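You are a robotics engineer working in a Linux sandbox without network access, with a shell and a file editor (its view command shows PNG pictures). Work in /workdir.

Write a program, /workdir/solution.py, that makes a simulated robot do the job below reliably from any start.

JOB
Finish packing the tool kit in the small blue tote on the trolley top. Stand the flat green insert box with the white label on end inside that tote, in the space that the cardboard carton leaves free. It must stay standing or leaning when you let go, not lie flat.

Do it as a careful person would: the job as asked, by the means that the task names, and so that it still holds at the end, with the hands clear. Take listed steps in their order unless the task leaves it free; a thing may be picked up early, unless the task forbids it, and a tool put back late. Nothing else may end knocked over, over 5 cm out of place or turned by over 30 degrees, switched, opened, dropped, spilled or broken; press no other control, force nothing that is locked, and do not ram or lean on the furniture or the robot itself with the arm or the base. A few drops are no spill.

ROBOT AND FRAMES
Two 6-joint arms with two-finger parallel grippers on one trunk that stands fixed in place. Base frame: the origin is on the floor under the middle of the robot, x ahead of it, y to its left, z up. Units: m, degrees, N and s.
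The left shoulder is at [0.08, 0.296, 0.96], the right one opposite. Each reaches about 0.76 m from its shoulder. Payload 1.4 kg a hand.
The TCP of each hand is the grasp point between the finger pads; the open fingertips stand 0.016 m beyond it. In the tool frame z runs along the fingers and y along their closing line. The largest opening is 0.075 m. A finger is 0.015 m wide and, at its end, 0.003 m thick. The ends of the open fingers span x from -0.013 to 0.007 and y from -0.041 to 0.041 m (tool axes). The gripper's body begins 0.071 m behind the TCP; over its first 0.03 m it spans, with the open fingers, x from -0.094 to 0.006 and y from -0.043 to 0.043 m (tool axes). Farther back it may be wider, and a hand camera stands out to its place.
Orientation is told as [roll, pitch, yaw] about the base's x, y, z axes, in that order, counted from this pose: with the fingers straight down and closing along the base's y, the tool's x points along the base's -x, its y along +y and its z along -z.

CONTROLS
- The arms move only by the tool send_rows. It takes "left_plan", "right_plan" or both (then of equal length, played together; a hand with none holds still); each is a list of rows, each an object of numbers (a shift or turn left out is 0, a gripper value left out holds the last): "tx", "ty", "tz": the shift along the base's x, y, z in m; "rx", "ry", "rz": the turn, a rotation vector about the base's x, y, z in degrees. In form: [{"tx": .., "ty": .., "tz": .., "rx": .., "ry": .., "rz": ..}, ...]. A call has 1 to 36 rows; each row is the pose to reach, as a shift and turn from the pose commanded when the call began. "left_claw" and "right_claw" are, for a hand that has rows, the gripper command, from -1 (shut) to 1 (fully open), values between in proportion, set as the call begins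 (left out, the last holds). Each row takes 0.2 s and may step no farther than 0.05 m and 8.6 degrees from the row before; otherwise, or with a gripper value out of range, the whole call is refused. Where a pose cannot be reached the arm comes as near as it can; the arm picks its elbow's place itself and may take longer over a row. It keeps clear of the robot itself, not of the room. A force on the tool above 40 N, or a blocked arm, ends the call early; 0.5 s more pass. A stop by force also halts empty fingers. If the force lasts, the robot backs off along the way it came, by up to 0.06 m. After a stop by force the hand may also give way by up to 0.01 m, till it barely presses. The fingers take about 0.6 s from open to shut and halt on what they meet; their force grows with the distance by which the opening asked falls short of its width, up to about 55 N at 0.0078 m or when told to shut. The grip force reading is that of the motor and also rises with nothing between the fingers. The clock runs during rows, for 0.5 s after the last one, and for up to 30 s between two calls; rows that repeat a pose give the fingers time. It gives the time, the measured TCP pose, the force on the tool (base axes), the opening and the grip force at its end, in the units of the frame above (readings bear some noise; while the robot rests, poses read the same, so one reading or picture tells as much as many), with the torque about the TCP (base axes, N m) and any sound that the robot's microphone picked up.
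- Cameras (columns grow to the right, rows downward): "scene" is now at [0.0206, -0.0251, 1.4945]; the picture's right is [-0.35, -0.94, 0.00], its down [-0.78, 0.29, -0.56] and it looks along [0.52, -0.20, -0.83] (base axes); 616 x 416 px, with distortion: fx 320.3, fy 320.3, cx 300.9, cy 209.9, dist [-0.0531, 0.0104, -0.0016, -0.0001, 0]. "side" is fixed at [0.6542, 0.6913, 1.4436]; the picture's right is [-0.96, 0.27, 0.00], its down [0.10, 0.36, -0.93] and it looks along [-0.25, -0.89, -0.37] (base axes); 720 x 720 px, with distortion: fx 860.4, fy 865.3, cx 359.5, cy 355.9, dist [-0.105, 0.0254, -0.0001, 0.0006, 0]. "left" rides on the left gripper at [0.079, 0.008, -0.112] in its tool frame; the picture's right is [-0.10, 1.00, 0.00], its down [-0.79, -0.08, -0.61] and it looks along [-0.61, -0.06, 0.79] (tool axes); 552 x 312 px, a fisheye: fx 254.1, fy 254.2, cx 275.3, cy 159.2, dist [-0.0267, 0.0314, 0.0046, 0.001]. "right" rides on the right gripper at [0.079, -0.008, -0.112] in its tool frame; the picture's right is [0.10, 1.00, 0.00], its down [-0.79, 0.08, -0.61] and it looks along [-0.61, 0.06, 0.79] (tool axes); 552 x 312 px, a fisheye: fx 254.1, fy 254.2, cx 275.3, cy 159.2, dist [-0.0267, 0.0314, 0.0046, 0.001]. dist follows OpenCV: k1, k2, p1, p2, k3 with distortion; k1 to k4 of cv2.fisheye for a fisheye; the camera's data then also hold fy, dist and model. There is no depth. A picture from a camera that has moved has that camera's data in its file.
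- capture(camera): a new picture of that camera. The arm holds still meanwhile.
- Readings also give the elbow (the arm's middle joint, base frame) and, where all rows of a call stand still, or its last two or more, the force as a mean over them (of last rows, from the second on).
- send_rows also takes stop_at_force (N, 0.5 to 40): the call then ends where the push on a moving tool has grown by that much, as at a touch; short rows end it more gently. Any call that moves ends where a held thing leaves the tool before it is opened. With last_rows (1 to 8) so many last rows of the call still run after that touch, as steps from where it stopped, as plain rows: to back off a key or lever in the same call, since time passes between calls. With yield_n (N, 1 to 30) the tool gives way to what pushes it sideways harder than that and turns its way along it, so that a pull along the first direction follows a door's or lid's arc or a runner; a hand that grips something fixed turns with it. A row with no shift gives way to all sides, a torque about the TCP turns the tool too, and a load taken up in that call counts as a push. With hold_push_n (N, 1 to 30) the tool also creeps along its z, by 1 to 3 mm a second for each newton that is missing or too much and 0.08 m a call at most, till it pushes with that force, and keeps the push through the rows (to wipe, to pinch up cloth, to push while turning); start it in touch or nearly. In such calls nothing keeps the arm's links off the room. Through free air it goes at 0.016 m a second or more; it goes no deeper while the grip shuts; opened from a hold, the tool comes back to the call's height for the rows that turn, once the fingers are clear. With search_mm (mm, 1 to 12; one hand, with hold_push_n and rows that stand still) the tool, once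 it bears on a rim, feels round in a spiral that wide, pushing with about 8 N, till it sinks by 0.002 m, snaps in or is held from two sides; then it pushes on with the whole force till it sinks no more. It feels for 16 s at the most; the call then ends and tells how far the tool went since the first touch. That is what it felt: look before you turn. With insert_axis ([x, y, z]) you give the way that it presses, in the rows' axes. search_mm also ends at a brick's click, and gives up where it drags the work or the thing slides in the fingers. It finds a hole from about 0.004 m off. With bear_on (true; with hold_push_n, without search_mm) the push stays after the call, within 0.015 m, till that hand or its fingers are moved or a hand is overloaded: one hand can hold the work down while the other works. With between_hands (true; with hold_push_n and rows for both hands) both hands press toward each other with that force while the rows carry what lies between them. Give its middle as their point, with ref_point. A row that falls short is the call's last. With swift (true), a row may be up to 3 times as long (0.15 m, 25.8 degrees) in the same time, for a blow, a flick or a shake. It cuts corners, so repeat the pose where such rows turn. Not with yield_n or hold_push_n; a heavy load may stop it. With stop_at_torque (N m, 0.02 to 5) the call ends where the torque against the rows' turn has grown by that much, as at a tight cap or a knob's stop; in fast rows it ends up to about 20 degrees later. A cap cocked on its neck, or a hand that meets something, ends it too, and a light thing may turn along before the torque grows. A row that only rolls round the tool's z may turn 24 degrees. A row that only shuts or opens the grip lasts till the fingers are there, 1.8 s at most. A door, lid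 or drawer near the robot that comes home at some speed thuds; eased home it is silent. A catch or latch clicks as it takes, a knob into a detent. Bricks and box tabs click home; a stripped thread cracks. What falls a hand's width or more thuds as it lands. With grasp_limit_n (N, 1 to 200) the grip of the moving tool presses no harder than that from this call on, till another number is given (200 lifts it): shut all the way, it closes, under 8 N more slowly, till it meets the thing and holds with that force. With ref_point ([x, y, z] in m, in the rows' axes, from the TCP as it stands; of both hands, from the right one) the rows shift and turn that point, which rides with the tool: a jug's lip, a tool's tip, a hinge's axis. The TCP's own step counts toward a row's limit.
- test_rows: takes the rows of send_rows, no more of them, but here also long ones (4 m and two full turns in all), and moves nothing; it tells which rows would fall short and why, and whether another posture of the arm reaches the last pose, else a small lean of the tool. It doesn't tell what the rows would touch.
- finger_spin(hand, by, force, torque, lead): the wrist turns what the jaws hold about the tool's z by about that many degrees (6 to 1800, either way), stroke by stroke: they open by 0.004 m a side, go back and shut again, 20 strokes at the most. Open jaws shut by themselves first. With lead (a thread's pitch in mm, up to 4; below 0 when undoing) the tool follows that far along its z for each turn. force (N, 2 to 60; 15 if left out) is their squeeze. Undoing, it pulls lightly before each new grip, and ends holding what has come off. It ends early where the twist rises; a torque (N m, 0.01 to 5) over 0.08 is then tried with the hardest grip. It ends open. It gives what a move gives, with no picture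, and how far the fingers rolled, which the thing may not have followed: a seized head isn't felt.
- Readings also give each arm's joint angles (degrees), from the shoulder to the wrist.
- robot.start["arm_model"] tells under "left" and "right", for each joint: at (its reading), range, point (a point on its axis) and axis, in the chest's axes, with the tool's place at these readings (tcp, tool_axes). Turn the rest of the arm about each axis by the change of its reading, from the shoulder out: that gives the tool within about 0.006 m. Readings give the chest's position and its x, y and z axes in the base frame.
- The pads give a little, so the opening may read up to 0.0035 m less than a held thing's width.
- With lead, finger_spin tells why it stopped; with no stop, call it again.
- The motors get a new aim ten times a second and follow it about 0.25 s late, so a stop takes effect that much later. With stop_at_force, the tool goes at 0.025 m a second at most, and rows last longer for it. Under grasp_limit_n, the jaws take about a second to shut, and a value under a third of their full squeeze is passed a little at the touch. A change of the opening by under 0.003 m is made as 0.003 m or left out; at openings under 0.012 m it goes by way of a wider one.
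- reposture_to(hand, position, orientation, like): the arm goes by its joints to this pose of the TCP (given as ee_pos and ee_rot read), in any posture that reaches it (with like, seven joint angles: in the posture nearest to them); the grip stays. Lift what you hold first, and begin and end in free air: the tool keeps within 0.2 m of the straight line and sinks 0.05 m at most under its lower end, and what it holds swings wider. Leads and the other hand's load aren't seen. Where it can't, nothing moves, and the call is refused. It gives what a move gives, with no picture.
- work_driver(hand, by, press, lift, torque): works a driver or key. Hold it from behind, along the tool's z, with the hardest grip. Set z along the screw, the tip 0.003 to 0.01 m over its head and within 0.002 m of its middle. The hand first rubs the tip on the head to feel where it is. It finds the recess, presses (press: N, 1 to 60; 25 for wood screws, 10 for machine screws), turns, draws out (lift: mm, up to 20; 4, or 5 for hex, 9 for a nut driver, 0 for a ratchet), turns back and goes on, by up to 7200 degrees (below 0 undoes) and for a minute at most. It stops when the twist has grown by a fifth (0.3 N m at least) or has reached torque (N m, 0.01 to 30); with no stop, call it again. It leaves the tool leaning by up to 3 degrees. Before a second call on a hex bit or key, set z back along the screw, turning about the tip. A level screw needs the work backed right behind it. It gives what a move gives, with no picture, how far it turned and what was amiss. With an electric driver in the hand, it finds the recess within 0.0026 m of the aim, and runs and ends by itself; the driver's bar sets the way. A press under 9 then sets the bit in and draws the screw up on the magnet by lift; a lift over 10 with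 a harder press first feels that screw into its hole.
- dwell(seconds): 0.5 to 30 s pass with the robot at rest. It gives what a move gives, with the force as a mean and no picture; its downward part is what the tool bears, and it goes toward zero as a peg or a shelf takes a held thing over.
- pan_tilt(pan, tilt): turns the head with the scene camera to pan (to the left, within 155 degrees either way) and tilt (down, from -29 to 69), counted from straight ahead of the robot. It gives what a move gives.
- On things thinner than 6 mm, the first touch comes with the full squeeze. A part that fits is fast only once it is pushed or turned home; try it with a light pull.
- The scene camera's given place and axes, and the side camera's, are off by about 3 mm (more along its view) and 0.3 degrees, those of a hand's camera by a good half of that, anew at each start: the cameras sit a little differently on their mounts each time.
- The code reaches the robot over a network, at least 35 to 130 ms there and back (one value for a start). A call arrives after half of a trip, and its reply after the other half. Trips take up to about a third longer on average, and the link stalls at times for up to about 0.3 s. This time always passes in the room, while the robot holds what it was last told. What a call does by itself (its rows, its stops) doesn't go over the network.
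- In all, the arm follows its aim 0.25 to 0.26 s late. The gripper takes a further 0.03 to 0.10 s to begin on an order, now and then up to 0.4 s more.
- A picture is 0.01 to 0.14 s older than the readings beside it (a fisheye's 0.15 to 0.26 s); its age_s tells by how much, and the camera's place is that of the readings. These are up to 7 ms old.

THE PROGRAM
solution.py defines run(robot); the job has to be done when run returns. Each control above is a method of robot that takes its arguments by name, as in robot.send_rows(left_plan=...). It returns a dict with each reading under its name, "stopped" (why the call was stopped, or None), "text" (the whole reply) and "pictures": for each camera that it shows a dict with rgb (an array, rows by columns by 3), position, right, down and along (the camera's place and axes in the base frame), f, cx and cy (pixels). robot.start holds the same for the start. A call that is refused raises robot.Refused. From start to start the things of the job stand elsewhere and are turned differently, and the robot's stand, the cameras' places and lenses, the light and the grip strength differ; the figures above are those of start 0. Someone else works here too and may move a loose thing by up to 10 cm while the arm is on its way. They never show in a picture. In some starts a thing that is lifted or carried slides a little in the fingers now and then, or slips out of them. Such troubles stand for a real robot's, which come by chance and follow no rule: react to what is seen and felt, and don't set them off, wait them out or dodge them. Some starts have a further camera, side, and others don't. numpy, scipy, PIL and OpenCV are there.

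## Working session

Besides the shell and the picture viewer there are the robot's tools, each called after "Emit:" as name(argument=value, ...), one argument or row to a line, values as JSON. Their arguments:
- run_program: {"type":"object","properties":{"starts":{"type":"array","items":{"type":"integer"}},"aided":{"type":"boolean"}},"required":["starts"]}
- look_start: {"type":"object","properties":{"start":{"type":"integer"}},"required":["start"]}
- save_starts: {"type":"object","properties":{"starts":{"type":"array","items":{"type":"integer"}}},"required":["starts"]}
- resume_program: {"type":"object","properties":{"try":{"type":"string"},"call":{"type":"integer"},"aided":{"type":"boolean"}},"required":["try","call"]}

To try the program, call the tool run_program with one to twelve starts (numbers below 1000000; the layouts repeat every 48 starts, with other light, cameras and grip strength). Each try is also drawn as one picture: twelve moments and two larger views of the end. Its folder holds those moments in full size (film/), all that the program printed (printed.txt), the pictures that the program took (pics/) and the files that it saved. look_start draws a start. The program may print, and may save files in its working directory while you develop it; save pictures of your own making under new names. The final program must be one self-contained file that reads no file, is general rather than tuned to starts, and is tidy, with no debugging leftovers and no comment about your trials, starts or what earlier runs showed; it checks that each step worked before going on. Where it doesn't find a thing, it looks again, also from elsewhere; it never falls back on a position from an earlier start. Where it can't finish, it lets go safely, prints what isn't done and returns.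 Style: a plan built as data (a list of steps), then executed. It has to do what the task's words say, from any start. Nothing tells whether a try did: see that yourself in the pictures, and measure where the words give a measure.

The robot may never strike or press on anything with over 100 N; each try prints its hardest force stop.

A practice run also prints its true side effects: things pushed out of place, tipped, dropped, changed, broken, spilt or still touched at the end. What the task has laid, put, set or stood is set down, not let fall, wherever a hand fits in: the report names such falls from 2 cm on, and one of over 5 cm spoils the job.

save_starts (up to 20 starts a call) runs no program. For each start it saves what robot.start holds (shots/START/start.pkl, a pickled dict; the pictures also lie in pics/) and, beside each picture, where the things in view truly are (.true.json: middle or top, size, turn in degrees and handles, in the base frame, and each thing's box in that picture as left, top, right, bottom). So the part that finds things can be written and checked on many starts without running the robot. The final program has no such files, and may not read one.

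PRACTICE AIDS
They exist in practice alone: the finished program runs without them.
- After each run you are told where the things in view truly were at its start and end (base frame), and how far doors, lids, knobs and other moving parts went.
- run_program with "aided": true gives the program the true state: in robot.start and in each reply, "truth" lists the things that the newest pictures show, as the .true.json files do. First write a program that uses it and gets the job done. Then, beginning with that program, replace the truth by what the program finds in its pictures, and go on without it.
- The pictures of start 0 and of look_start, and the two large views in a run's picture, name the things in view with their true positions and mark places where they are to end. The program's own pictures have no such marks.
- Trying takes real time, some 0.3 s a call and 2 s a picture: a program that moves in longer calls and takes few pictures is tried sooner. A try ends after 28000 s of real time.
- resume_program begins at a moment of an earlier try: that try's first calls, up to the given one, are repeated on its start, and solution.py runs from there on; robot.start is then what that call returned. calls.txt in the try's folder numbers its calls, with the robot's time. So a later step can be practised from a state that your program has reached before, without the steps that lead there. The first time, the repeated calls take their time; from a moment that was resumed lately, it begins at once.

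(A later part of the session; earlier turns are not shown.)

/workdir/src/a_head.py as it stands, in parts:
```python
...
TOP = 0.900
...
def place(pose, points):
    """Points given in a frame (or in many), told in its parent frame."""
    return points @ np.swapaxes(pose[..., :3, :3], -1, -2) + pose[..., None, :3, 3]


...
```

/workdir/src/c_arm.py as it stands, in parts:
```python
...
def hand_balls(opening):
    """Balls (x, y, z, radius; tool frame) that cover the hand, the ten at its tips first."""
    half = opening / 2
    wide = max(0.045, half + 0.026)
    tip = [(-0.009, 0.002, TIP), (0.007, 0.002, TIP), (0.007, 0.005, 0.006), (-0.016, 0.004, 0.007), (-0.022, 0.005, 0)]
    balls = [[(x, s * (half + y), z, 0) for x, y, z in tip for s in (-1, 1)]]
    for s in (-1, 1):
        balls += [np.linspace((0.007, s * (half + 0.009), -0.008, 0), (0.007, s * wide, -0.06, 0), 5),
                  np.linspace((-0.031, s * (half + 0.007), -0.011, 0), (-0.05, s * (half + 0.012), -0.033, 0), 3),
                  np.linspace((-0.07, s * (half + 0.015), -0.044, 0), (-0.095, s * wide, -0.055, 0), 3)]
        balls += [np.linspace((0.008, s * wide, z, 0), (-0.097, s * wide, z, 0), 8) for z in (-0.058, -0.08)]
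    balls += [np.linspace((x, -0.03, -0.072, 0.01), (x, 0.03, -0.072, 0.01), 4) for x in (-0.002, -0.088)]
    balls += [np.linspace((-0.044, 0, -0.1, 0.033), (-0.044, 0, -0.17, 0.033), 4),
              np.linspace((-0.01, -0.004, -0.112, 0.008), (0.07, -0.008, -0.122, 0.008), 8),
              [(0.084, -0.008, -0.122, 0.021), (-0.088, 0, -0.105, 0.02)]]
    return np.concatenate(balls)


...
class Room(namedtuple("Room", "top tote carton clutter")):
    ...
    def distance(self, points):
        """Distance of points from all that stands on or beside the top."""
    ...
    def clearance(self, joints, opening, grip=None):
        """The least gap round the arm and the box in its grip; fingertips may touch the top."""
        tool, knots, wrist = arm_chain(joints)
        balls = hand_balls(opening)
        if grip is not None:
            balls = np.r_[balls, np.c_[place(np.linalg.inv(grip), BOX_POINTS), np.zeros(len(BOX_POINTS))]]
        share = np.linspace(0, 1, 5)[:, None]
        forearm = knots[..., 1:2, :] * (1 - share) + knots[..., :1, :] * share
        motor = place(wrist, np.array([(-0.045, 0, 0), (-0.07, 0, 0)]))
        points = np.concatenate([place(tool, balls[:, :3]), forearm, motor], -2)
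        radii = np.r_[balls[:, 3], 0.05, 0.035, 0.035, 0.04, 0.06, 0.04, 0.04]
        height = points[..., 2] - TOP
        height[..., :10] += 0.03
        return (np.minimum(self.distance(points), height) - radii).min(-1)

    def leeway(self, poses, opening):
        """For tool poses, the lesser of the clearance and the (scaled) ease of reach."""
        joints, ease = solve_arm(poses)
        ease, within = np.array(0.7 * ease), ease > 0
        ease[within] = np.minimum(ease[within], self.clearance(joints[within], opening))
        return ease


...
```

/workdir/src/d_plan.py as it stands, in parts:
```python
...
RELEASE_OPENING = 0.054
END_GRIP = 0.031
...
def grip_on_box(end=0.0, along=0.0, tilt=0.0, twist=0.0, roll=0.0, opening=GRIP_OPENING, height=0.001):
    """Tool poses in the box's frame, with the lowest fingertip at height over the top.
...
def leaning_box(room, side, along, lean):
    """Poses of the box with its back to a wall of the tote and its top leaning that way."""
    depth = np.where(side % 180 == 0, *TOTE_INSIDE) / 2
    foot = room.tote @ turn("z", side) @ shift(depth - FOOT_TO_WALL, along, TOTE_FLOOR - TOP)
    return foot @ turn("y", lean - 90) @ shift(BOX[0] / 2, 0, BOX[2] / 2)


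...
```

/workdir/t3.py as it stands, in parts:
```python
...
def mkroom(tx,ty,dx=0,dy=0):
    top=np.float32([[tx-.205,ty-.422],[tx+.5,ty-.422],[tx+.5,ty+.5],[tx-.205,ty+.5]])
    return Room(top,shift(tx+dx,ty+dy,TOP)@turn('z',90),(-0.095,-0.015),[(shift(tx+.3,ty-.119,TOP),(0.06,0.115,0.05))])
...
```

```bash
cd /workdir; python3 - <<'E'
s=open('src/c_arm.py').read()
s=s.replace('''        height = points[..., 2] - TOP
        height[..., :10] += 0.03
''','''        height = points[..., 2] - TOP
        height[..., np.flatnonzero(np.linalg.norm(balls[:, :3], axis=1) < 0.075)] += 0.03
''')
s=s.replace("the ten at its tips first","the four at its tips first")
open('src/c_arm.py','w').write(s)
E
cat > t4.py <<'E'
from t3 import *
room=mkroom(.55,-.031)
for tilt in (10,14,18,22,26,30):
  for along in (0.04,0.03):
    g=grip_on_box(0,END_GRIP,tilt); b=leaning_box(room,np.array([270.]),np.array([along]),np.array([10.]))[0]
    balls=hand_balls(RELEASE_OPENING); d=room.distance(place(b@g,balls[:,:3]))-balls[:,3]
    k=np.argsort(d)[:3]; print(tilt,along,room.leeway((b@g)[None],RELEASE_OPENING),[(balls[i,:3],round(d[i],3)) for i in k])
E
python3 t4.py; python3 t3.py | cut -c1-170 | tail -75
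```

```text
10 0.04 [0.001] [(array([ 0.024, -0.006, -0.116]), np.float64(0.001)), (array([ 0.036, -0.006, -0.118]), np.float64(0.004)), (array([ 0.008,  0.053, -0.058]), np.float64(0.004))]
10 0.03 [0.001] [(array([ 0.024, -0.006, -0.116]), np.float64(0.001)), (array([ 0.036, -0.006, -0.118]), np.float64(0.004)), (array([ 0.013, -0.005, -0.115]), np.float64(0.008))]
14 0.04 [0.004] [(array([ 0.036, -0.006, -0.118]), np.float64(0.004)), (array([ 0.008,  0.053, -0.058]), np.float64(0.007)), (array([ 0.024, -0.006, -0.116]), np.float64(0.008))]
14 0.03 [0.004] [(array([ 0.036, -0.006, -0.118]), np.float64(0.004)), (array([ 0.024, -0.006, -0.116]), np.float64(0.008)), (array([ 0.047, -0.007, -0.119]), np.float64(0.009))]
18 0.04 [0.009] [(array([ 0.047, -0.007, -0.119]), np.float64(0.009)), (array([ 0.036, -0.006, -0.118]), np.float64(0.01)), (array([ 0.007,  0.049, -0.047]), np.float64(0.011))]
18 0.03 [0.009] [(array([ 0.047, -0.007, -0.119]), np.float64(0.009)), (array([ 0.036, -0.006, -0.118]), np.float64(0.01)), (array([-0.009, -0.029,  0.016]), np.float64(0.012))]
22 0.04 [0.012] [(array([-0.009, -0.029,  0.016]), np.float64(0.012)), (array([-0.009,  0.029,  0.016]), np.float64(0.012)), (array([ 0.007,  0.044, -0.034]), np.float64(0.013))]
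22 0.03 [0.012] [(array([-0.009, -0.029,  0.016]), np.float64(0.012)), (array([-0.009,  0.029,  0.016]), np.float64(0.012)), (array([ 0.047, -0.007, -0.119]), np.float64(0.013))]
26 0.04 [0.012] [(array([-0.009, -0.029,  0.016]), np.float64(0.012)), (array([-0.009,  0.029,  0.016]), np.float64(0.012)), (array([ 0.007,  0.044, -0.034]), np.float64(0.015))]
26 0.03 [0.012] [(array([-0.009, -0.029,  0.016]), np.float64(0.012)), (array([-0.009,  0.029,  0.016]), np.float64(0.012)), (array([-0.016, -0.031,  0.007]), np.float64(0.015))]
30 0.04 [0.004] [(array([-0.009, -0.029,  0.016]), np.float64(0.012)), (array([-0.009,  0.029,  0.016]), np.float64(0.012)), (array([-0.016, -0.031,  0.007]), np.float64(0.014))]
30 0.03 [0.008] [(array([-0.009, -0.029,  0.016]), np.float64(0.012)), (array([-0.009,  0.029,  0.016]), np.float64(0.012)), (array([-0.016, -0.031,  0.007]), np.float64(0.014))]
0.5 -0.031 ['6:0.000', '10:0.000', '14:0.006', '18:0.009', '22:0.012', '26:0.016', '30:0.018'] [0.537 0.009 0.991] [ 41.  31.  80.  14. 126.  22.] [-0.015  0.     0.115  
0.5 -0.081 ['6:0.000', '10:0.000', '14:0.006', '18:0.009', '22:0.012', '26:0.018', '30:0.018'] [ 0.537 -0.041  0.991] [ 36.  24.  92.   8. 122.  19.] [-0.015  0.     0.11
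0.55 -0.031 ['6:0.000', '10:0.000', '14:0.006', '18:0.009', '22:0.012', '26:0.016', '30:0.018'] [0.587 0.009 0.991] [ 38.  41.  65.  18. 123.  20.] [-0.045  0.     0.115 
0.55 -0.081 ['6:0.000', '10:0.000', '14:0.006', '18:0.009', '22:0.012', '26:0.018', '30:0.018'] [ 0.587 -0.041  0.991] [ 33.  33.  78.  11. 119.  17.] [-0.015  0.     0.1
0.6 -0.031 ['6:0.000', '10:0.000', '14:0.006', '18:0.009', '22:0.014', '26:0.011', '30:0.000'] [0.637 0.009 0.991] [ 34.  54.  42.  27. 120.  18.] [-0.045  0.     0.115 -
0.6 -0.081 ['6:0.000', '10:0.000', '14:0.006', '18:0.009', '22:0.012', '26:0.018', '30:0.016'] [ 0.637 -0.041  0.991] [ 30.  44.  60.  17. 116.  15.] [-0.045  0.     0.11
0.63 -0.031 ['6:0.000', '10:0.000', '14:0.006', '18:0.009', '22:0.007', '26:0.000', '30:0.000'] [ 0.664 -0.016  0.991] [ 31.  55.  41.  23. 118.  15.] [-0.045  0.     0.1
0.66 -0.031 ['6:0.000', '10:0.000', '14:0.006', '18:0.000', '22:0.000', '26:0.000', '30:0.000'] [ 0.664 -0.016  0.991] [ 31.  55.  41.  23. 118.  15.] [-0.045  0.     0.1
0.6 0.03 ['6:0.000', '10:0.000', '14:0.006', '18:0.009', '22:0.000', '26:0.000', '30:0.000'] [0.631 0.045 0.99 ] [ 38.  57.  39.  23. 124.  18.] [-0.045  0.     0.115 -0.
0 [0.477, -0.297] 14.0
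     carry at [-0.003  0.     0.011] z-axis [ 0.174  0.    -0.985] y [0. 1. 0.] -> [ 0.445 -0.295] -60 [  1.  33.  75.  62.  88. -13.] 0.2s
     stand at [-0.038  0.     0.013] z-axis [ 0.438 -0.    -0.899] y [-0. -1.  0.] [ 24.  17. 107.  53. 116. -97.] 0.1s
1 [0.607, -0.263] 176.0
     carry at [0.008 0.001 0.012] z-axis [-0.492 -0.087 -0.866] y [ 0.174 -0.985  0.   ] -> [ 0.495 -0.395] 105 [ 4. 45. 59. 47. 89. -2.] 0.2s
     stand at [0.038 0.    0.013] z-axis [-0.438  0.    -0.899] y [0. 1. 0.] [  7.  30.  89.  57. 116. -99.] 0.1s
2 [0.585, -0.386] 178.0
     carry at [ 0.008 -0.     0.012] z-axis [-0.5    0.    -0.866] y [-0. -1.  0.] -> [ 0.47 -0.27] 120 [-10.  40.  66.  44.  86.  -7.] 0.2s
     stand at [0.037 0.    0.013] z-axis [-0.375  0.    -0.927] y [0. 1. 0.] [ 24.  24.  96.  58. 112. -96.] 0.1s
3 [0.488, -0.259] 130.0
     carry at [ 0.005 -0.     0.012] z-axis [-0.342  0.    -0.94 ] y [-0. -1.  0.] -> [ 0.395 -0.27 ] 120 [  8.  30.  79.  59. 107.  56.] 0.2s
     stand at [0.038 0.    0.013] z-axis [-0.438  0.    -0.899] y [0. 1. 0.] [ 32.  12. 114.  55. 116. -88.] 0.1s
4 [0.48, -0.365] 34.0
     carry at [-0.005  0.     0.012] z-axis [ 0.342  0.    -0.94 ] y [0. 1. 0.] -> [ 0.37 -0.27] 60 [-11.  27.  84.  54.  76. -43.] 0.2s
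     stand at [-0.038  0.     0.013] z-axis [ 0.438 -0.    -0.899] y [-0. -1.  0.] [-23.  -0. 127.  49.  64.  98.] 0.1s
5 [0.626, -0.259] -104.0
     carry at [ 0.009 -0.005  0.015] z-axis [-0.577  0.295 -0.762] y [-0.34  -0.935 -0.105] -> [ 0.47 -0.22] -105 [ -2.  49.  54.  50.  60. -53.] 0.2s
     stand at [0.038 0.    0.013] z-axis [-0.438  0.    -0.899] y [0. 1. 0.] [-10.  25.  96.  56.  64.  96.] 0.1s
6 [0.593, -0.221] 143.0
     carry at [-0.008  0.004  0.011] z-axis [-0.604 -0.22  -0.766] y [ 0.342 -0.94   0.   ] -> [ 0.445 -0.195] 135 [ 11.  38.  74.  32. 108.  22.] 0.2s
     stand at [0.038 0.    0.013] z-axis [-0.438  0.    -0.899] y [0. 1. 0.] [ 37.  19. 104.  53. 116. -99.] 0.1s
7 [0.482, -0.243] 155.0
     carry at [ 0.01  -0.     0.011] z-axis [-0.643  0.    -0.766] y [-0. -1.  0.] -> [ 0.47 -0.27] 120 [ 15.  13. 110.  25. 114.  33.] 0.2s
     stand at [0.038 0.    0.013] z-axis [-0.438  0.    -0.899] y [0. 1. 0.] [ 26.  24.  97.  56. 116. -95.] 0.1s
8 [0.666, -0.35] 37.0
     carry at [-0.043  0.004  0.011] z-axis [ 0.604 -0.22  -0.766] y [0.342 0.94  0.   ] -> [ 0.47  -0.295] 60 [-11.  47.  59.  38.  73. -22.] 0.2s
     stand at [-0.038  0.     0.013] z-axis [ 0.438 -0.    -0.899] y [-0. -1.  0.] [-21.  21. 102.  52.  64. 101.] 0.1s
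9 [0.6, -0.366] 48.0
     carry at [0.023 0.004 0.011] z-axis [ 0.604 -0.22  -0.766] y [0.342 0.94  0.   ] -> [ 0.47 -0.22] 75 [ -9.  44.  64.  39.  67. -30.] 0.2s
     stand at [-0.038  0.     0.013] z-axis [ 0.438 -0.    -0.899] y [-0. -1.  0.] [-10.  25.  96.  56.  64.  96.] 0.1s
10 [0.46, -0.315] -62.0
     stand at [-0.038  0.     0.013] z-axis [ 0.438 -0.    -0.899] y [-0. -1.  0.] [ 20.  19. 104.  52. 116. -99.] 0.1s
11 [0.528, -0.18] -178.0
     rake at [-0.061  0.004  0.015] z-axis [-0.658 -0.278 -0.7  ] y [ 0.256 -0.957  0.139] -> [ 0.398 -0.185] -178 [ 9. 32. 85. 18. 79.  0.] 0.3s
     carry at [ 0.028 -0.     0.011] z-axis [-0.643  0.    -0.766] y [-0. -1.  0.] -> [ 0.37  -0.195] 135 [ 25.  -9. 133.  18. 105.  18.] 0.2s
     stand at [0.038 0.    0.013] z-axis [-0.438  0.    -0.899] y [0. 1. 0.] [ 46.   9. 117.  54. 116. -89.] 0.1s
12 [0.597, -0.222] -129.0
     carry at [ 0.01  -0.     0.011] z-axis [-0.643  0.    -0.766] y [-0. -1.  0.] -> [ 0.42 -0.22] -105 [  2.  42.  65.  44.  61. -42.] 0.2s
     stand at [0.038 0.    0.013] z-axis [-0.438  0.    -0.899] y [0. 1. 0.] [-12.  15. 110.  53.  64.  94.] 0.1s
13 [0.499, -0.389] -121.0
     carry at [ 0.005 -0.002  0.012] z-axis [-0.321  0.117 -0.94 ] y [-0.342 -0.94   0.   ] -> [ 0.47  -0.295] -120 [-14.  34.  74.  60.  74. -51.] 0.2s
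     stand at [0.038 0.    0.013] z-axis [-0.438  0.    -0.899] y [0. 1. 0.] [-21.  21. 102.  52.  64. 101.] 0.1s
14 [0.549, -0.353] 14.0
     carry at [-0.005  0.     0.012] z-axis [ 0.342  0.    -0.94 ] y [0. 1. 0.] -> [ 0.47 -0.37] -75 [ -7.  42.  61.  58.  83. -20.] 0.2s
     stand at [-0.038  0.     0.013] z-axis [ 0.438 -0.    -0.899] y [-0. -1.  0.] [ 11.  26.  95.  57. 116. -94.] 0.1s
15 [0.504, -0.27] -42.0
     carry at [-0.005  0.     0.012] z-axis [ 0.342  0.    -0.94 ] y [0. 1. 0.] -> [ 0.47 -0.27] -60 [  6.  32.  76.  58. 105.  46.] 0.2s
     stand at [-0.037  0.     0.013] z-axis [ 0.375 -0.    -0.927] y [-0. -1.  0.] [ 24.  24.  96.  58. 112. -96.] 0.1s
16 [0.473, -0.294] -90.0
     carry at [ 0.003 -0.002  0.015] z-axis [-0.174  0.103 -0.979] y [-0.    -0.995 -0.105] -> [ 0.37 -0.27] -120 [  3.  26.  85.  62.  80. -87.] 0.2s
     stand at [0.038 0.    0.013] z-axis [-0.438  0.    -0.899] y [0. 1. 0.] [-23.  -0. 127.  49.  64.  98.] 0.1s
17 [0.668, -0.201] 115.0
     rake at [ 0.002 -0.029  0.016] z-axis [-0.098 -0.707 -0.7  ] y [ 0.99  -0.    -0.139] -> [ 0.55  -0.256] 115 [ 10.  61.  34.  39.  85. -16.] 0.2s
     carry at [0.008 0.003 0.012] z-axis [-0.47  -0.171 -0.866] y [ 0.342 -0.94   0.   ] -> [ 0.445 -0.27 ] 120 [ 10.  39.  68.  55. 114.  51.] 0.2s
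     stand at [0.038 0.    0.013] z-axis [-0.438  0.    -0.899] y [0. 1. 0.] [ 27.  20. 104.  55. 116. -93.] 0.1s
18 [0.467, -0.277] 131.0
     carry at [ 0.005 -0.     0.012] z-axis [-0.342  0.    -0.94 ] y [-0. -1.  0.] -> [ 0.42 -0.27] 120 [  6.  25.  88.  56. 106.  53.] 0.2s
     stand at [0.038 0.    0.013] z-axis [-0.438  0.    -0.899] y [0. 1. 0.] [ 29.  16. 109.  55. 116. -91.] 0.1s
19 [0.575, -0.402] 131.0
     carry at [ 0.008 -0.     0.012] z-axis [-0.5    0.    -0.866] y [-0. -1.  0.] -> [ 0.495 -0.395] 105 [ -7.  44.  60.  53. 109.  38.] 0.2s
     stand at [0.038 0.    0.013] z-axis [-0.438  0.    -0.899] y [0. 1. 0.] [  7.  30.  89.  57. 116. -99.] 0.1s
```

```bash
cd /workdir; ls; ls src runs; cat src/a_head.py src/b_vision.py
```

```text
dev.py
exp.py
lib0.py
lst.py
mont.py
pics
runs
shots
solution.py
src
start0
t1.py
t2.py
t3.py
t4.py
runs:
002_start1
003_start0
004_start11
004_start17

src:
a_head.py
b_vision.py
c_arm.py
d_plan.py
z_exp.py
"""Stand the insert box on end in the tote, leaning on a wall beside the carton.

The right hand takes the lying box across its width near one end, tips it
upright, sets its foot on the tote's floor and lets it lean on the wall. A box
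that lies where this grip is out of reach is first raked nearer or set down
again at a better place. Each round looks, builds a list of steps and runs it.

Poses are 4 x 4 matrices in the base frame. Units are metres and degrees.
"""
from collections import namedtuple
from itertools import product

import cv2
import numpy as np
from scipy.spatial.transform import Rotation

# The work place. The box's frame has x along it and z out of its label.
TOP = 0.900
BOX = np.array([0.096, 0.040, 0.013])
LID = np.array([0.094, 0.038, 0.0055])
TOTE = np.array([0.200, 0.140, 0.100])
RIM = np.array([0.208, 0.148, 0.008])
TOTE_INSIDE = np.array([0.194, 0.134])
TOTE_FLOOR = TOP + 0.005
CARTON_HEIGHT = 0.040


# ---------------------------------------------------------------- geometry

def turn(axis, angle):
    """Poses that turn about one axis; angle may be an array."""
    a = np.radians(angle)
    i, j = {"x": (1, 2), "y": (2, 0), "z": (0, 1)}[axis]
    pose = np.tile(np.eye(4), np.shape(a) + (1, 1))
    pose[..., i, i] = pose[..., j, j] = np.cos(a)
    pose[..., j, i] = np.sin(a)
    pose[..., i, j] = -np.sin(a)
    return pose


def shift(x=0.0, y=0.0, z=0.0):
    """Poses that only shift; the arguments may be arrays."""
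    offset = np.stack(np.broadcast_arrays(x, y, z), axis=-1)
    pose = np.tile(np.eye(4), offset.shape[:-1] + (1, 1))
    pose[..., :3, 3] = offset
    return pose


def place(pose, points):
    """Points given in a frame (or in many), told in its parent frame."""
    return points @ np.swapaxes(pose[..., :3, :3], -1, -2) + pose[..., None, :3, 3]


def nudged(pose, change):
    """The pose shifted by change[:3] and turned on the spot by change[3:]."""
    new = pose.copy()
    new[:3, :3] = Rotation.from_rotvec(change[3:], degrees=True).as_matrix() @ pose[:3, :3]
    new[:3, 3] += change[:3]
    return new


def difference(pose, origin):
    """The change that nudges origin onto pose."""
    spin = Rotation.from_matrix(pose[:3, :3] @ origin[:3, :3].T).as_rotvec(degrees=True)
    return np.r_[pose[:3, 3] - origin[:3, 3], spin]


def heading(pose):
    return np.degrees(np.arctan2(pose[1, 0], pose[0, 0]))


def grid(*ranges):
    """All combinations of the ranges, as one array for each of them."""
    return np.array(list(product(*ranges)), float).T


def cuboid(size, centre=(0, 0, 0)):
    """The four lower and the four upper corners."""
    ring = [(-1, -1), (1, -1), (1, 1), (-1, 1)]
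    return np.array([(x, y, z) for z in (-1, 1) for x, y in ring]) * np.divide(size, 2) + centre


# ------------------------------------------------------------------ vision

FACES = [(3, 2, 1, 0), (4, 5, 6, 7), (0, 1, 5, 4), (1, 2, 6, 5), (2, 3, 7, 6), (3, 0, 4, 7)]
LID_CORNERS = cuboid(LID, (0, 0, (BOX[2] - LID[2]) / 2))
TOTE_CORNERS = np.r_[cuboid(TOTE + (0.002, 0.002, 0), (0, 0, TOTE[2] / 2))[:4],
                     cuboid(RIM, (0, 0, TOTE[2] - RIM[2] / 2))[4:]]
CELL = 0.002
WORK_AREA = (0.15, 1.10, -0.65, 0.55)
ON_THE_TOP = (0.05, 0.05, 0.0002, 0.05, 0.05, 20)


def project(picture, points):
    """Pixel places of points in the base frame; NaN for those out of sight."""
    axes = np.array([picture["right"], picture["down"], picture["along"]])
    x, y, z = np.moveaxis((points - np.asarray(picture["position"])) @ axes.T, -1, 0)
    k = picture["dist"]
    radius = np.hypot(x, y) + 1e-9
    angle = np.arctan2(radius, z)
    if picture["model"] == "fisheye":
        scale = angle * np.polyval([k[3], k[2], k[1], k[0], 1], angle ** 2) / radius
        u, v = x * scale, y * scale
    else:
        a, b = x / np.maximum(z, 1e-3), y / np.maximum(z, 1e-3)
        r2 = a * a + b * b
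        scale = np.polyval([k[4], k[1], k[0], 1], r2)
        u = a * scale + 2 * k[2] * a * b + k[3] * (r2 + 2 * a * a)
        v = b * scale + k[2] * (r2 + 2 * b * b) + 2 * k[3] * a * b
    pixels = np.stack([picture["f"] * u + picture["cx"], picture["fy"] * v + picture["cy"]], -1)
    return np.where((angle < 1.05)[..., None], pixels, np.nan)


def sample(image, pixels):
    """The image's values at an array of pixel places; NaN outside it."""
    at = np.nan_to_num(pixels, nan=-9).astype(np.float32)
    return cv2.remap(np.float32(image), at[..., 0], at[..., 1], cv2.INTER_LINEAR,
                     borderValue=(np.nan,) * 3)


def top_view(picture, height, area=WORK_AREA):
    """The points of a level plane and the colours that the picture shows there."""
    x, y = np.meshgrid(np.arange(*area[:2], CELL), np.arange(*area[2:], CELL), indexing="ij")
    points = np.stack([x, y, np.full_like(x, height)], -1)
    return points, sample(picture["rgb"], project(picture, points))


def tints(colours):
    """Red and blue against green as log ratios, which a shadow leaves alone."""
    logs = np.log(np.float32(colours) + 8)
    return logs[..., 0] - logs[..., 1], logs[..., 2] - logs[..., 1]


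def is_blue(colours):
    red, blue = tints(colours)
    return (blue > 0.35) & (red < -0.2)


def is_mat(colours):
    red, blue = tints(colours)
    return (red < -0.25) & (blue < 0.1) & (colours[..., 1] > 25)


def is_card(colours):
    red, blue = tints(colours)
    return (red > 0.05) & (blue < -0.2) & (colours[..., 0] > 50)


def paleness(colours, mat_red):
    """1 on the label and the clear lid, 0 on the mat, the tote and the hand."""
    red, blue = tints(colours)
    neutral = np.clip((red + 0.42) / 0.2, 0, 1) * (red < 0.25) * (np.abs(blue) < 0.35)
    bright = np.clip((colours[..., 0] / mat_red - 0.9) / 0.8, 0, 1)
    return np.nan_to_num(neutral * bright)


def blobs(mask):
    """The connected patches of a mask, largest first."""
    mask = cv2.morphologyEx(np.uint8(mask), cv2.MORPH_OPEN, np.ones((3, 3), np.uint8))
    _, labels, stats, _ = cv2.connectedComponentsWithStats(mask)
    return [labels == k + 1 for k in np.argsort(-stats[1:, cv2.CC_STAT_AREA])[:4]]


def outline(corners, pose, eye):
    """Points along the edges that bound a body seen from eye, and their directions."""
    at = place(pose, corners)
    edges = set()
    for face in FACES:
        a, b, c = at[list(face[:3])]
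        if np.cross(b - a, c - b) @ (eye - a) > 0:
            edges ^= {frozenset(pair) for pair in zip(face, face[1:] + face[:1])}
    points, ways = [], []
    for a, b in (corners[sorted(edge)] for edge in edges):
        length = np.linalg.norm(b - a)
        if length > 0.02:
            points.append(a + np.linspace(0.1, 0.9, 10 + int(length / 0.01))[:, None] * (b - a))
            ways.append(np.tile((b - a) / length, (len(points[-1]), 1)))
    return np.concatenate(points), np.concatenate(ways)


def fit_outline(picture, image, corners, guess, spread, reach):
    """Fit a body to the edges of an image that is brighter on it than round it.

    spread tells how far each of the six coordinates may stray from the guess,
    and reach how many pixels off the edges may be. Returns the pose and the
    share of the outline that lies on an edge.
    """
    image = cv2.GaussianBlur(np.float32(image), (0, 0), 0.7)
    spread, change = np.array(spread), np.zeros(6)
    probes = np.diag([1e-4] * 3 + [0.05] * 3)
    for span in np.geomspace(reach, 2, 6):
        pose = nudged(guess, change)
        points, ways = outline(corners, pose, np.asarray(picture["position"]))
        pixels = project(picture, place(pose, points))
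        along = project(picture, place(pose, points + 1e-3 * ways)) - pixels
        along /= np.linalg.norm(along, axis=1, keepdims=True)
        out = along[:, ::-1] * (1, -1)
        middle = project(picture, place(pose, corners).mean(0))
        out *= np.sign(np.sum(out * (pixels - middle), 1, keepdims=True))
        steps = np.arange(-span - 0.5, span + 0.6, 0.25)
        rays = pixels[:, None] + steps[:, None] * out[:, None]
        profile = sum(sample(image, rays + k * along[:, None]) for k in (-1, 0, 1)) / 3
        drop = np.nan_to_num(profile[:, :-4] - profile[:, 4:])
        peak = np.argmax(drop * np.exp(-0.5 * (steps[2:-2] / span) ** 2), 1)
        peak = np.clip(peak, 1, drop.shape[1] - 2)
        before, strength, after = (drop[np.arange(len(peak)), peak + k] for k in (-1, 0, 1))
        between = 0.125 * (before - after) / np.minimum(before + after - 2 * strength, -1e-6)
        seen = strength > 4
        edge = (pixels + (steps[2 + peak] + np.clip(between, -0.25, 0.25))[:, None] * out)[seen]

        def misses(trial):
            pixels = project(picture, place(nudged(guess, trial), points[seen]))
            return np.nan_to_num(np.sum((edge - pixels) * out[seen], 1))

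        for _ in range(4):
            miss = misses(change)
            slope = np.stack([(miss - misses(change + p)) / p.sum() for p in probes], 1)
            weight = np.minimum(strength[seen] / 12, 1) / (1 + (miss / (0.25 * span)) ** 2)
            change += np.linalg.solve(slope.T * weight @ slope + np.diag(spread ** -2.0),
                                      slope.T @ (weight * miss) - change / spread ** 2)
    return nudged(guess, change), np.sum(np.abs(misses(change)) < 1) / len(points)


def find_top(picture):
    """The outline of the trolley's green top, or None."""
    points, colours = top_view(picture, TOP)
    mat = is_mat(colours) & (colours[..., 1] > 0.62 * np.nanmedian(colours[is_mat(colours), 1]))
    found = blobs(cv2.erode(np.uint8(mat), np.ones((5, 5), np.uint8)))
    if not found or found[0].sum() * CELL ** 2 < 0.1:
        return None
    return cv2.convexHull(np.float32(points[found[0], :2]))[:, 0]


def find_tote(picture):
    """The pose of the middle of the tote's foot, with x along it, or None."""
    points, colours = top_view(picture, TOP + TOTE[2])
    blue = is_blue(colours)
    for blob in blobs(blue | is_card(colours) & False):
        seen = np.float32(points[blob, :2])
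        if not 0.015 < len(seen) * CELL ** 2 < 0.09:
            continue
        hull = cv2.convexHull(seen)[:, 0]
        ways = turn("z", np.arange(0, 360, 7.5))[:, :2, 0]
        eye = np.asarray(picture["position"])
        squeeze = (eye[2] - TOP - TOTE[2]) / (eye[2] - TOP - TOTE_CORNERS[:, 2:])
        best = None
        for yaw in range(0, 180, 3):
            pose = shift(*hull.mean(0), TOP) @ turn("z", yaw)
            for _ in range(3):
                drawn = eye[:2] + (place(pose, TOTE_CORNERS)[:, :2] - eye[:2]) * squeeze
                gaps = (hull @ ways.T).max(0) - (drawn @ ways.T).max(0)
                pose[:2, 3] += 2 * gaps @ ways / len(ways)
            if best is None or np.abs(gaps).mean() < best[0]:
                best = np.abs(gaps).mean(), pose
        rgb = np.float32(picture["rgb"])
        pose, share = fit_outline(picture, rgb[..., 2] - rgb[..., 1], TOTE_CORNERS, best[1], ON_THE_TOP, 7)
        if share > 0.6:
            return pose
    return None


def find_carton(picture, tote):
    """The stretch of the tote's length that the carton takes up, or None."""
    x, y = np.meshgrid(*(np.arange(-half, half, CELL) for half in TOTE_INSIDE / 2), indexing="ij")
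    inside = np.stack([x, y, np.full_like(x, TOTE_FLOOR - TOP + CARTON_HEIGHT)], -1)
    found = blobs(is_card(sample(picture["rgb"], project(picture, place(tote, inside)))))
    if not found or found[0].sum() * CELL ** 2 < 0.0004:
        return None
    return x[found[0]].min(), x[found[0]].max()


def match_box(picture, area=WORK_AREA, allowed=None):
    """The pose of the best match for the lying box's pale top, and its score."""
    points, colours = top_view(picture, TOP + BOX[2], area)
    mat = is_mat(colours)
    if mat.sum() < 200:
        return None, 0
    pale = np.float32(paleness(colours, max(np.median(colours[mat, 0]), 35)))
    steps = np.arange(-34, 35) * CELL
    cells = np.stack(np.meshgrid(steps, steps, indexing="ij"), -1)
    best = None, 0
    for yaw in range(0, 180, 6):
        beyond = (np.abs(cells @ turn("z", yaw)[:2, :2]) - LID[:2] / 2).max(-1)
        core, ring = beyond < -0.002, (beyond > 0.004) & (beyond < 0.012)
        score = cv2.filter2D(pale, -1, np.float32(core / core.sum() - ring / ring.sum()))
        at = np.unravel_index(np.argmax(score), score.shape)
        if score[at] > best[1]:
            best = shift(*points[at][:2], TOP + BOX[2] / 2) @ turn("z", yaw), score[at]
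    return best


def lid_image(picture):
    rgb = np.float32(picture["rgb"])
    return np.minimum(rgb[..., 0], rgb[..., 2])
```

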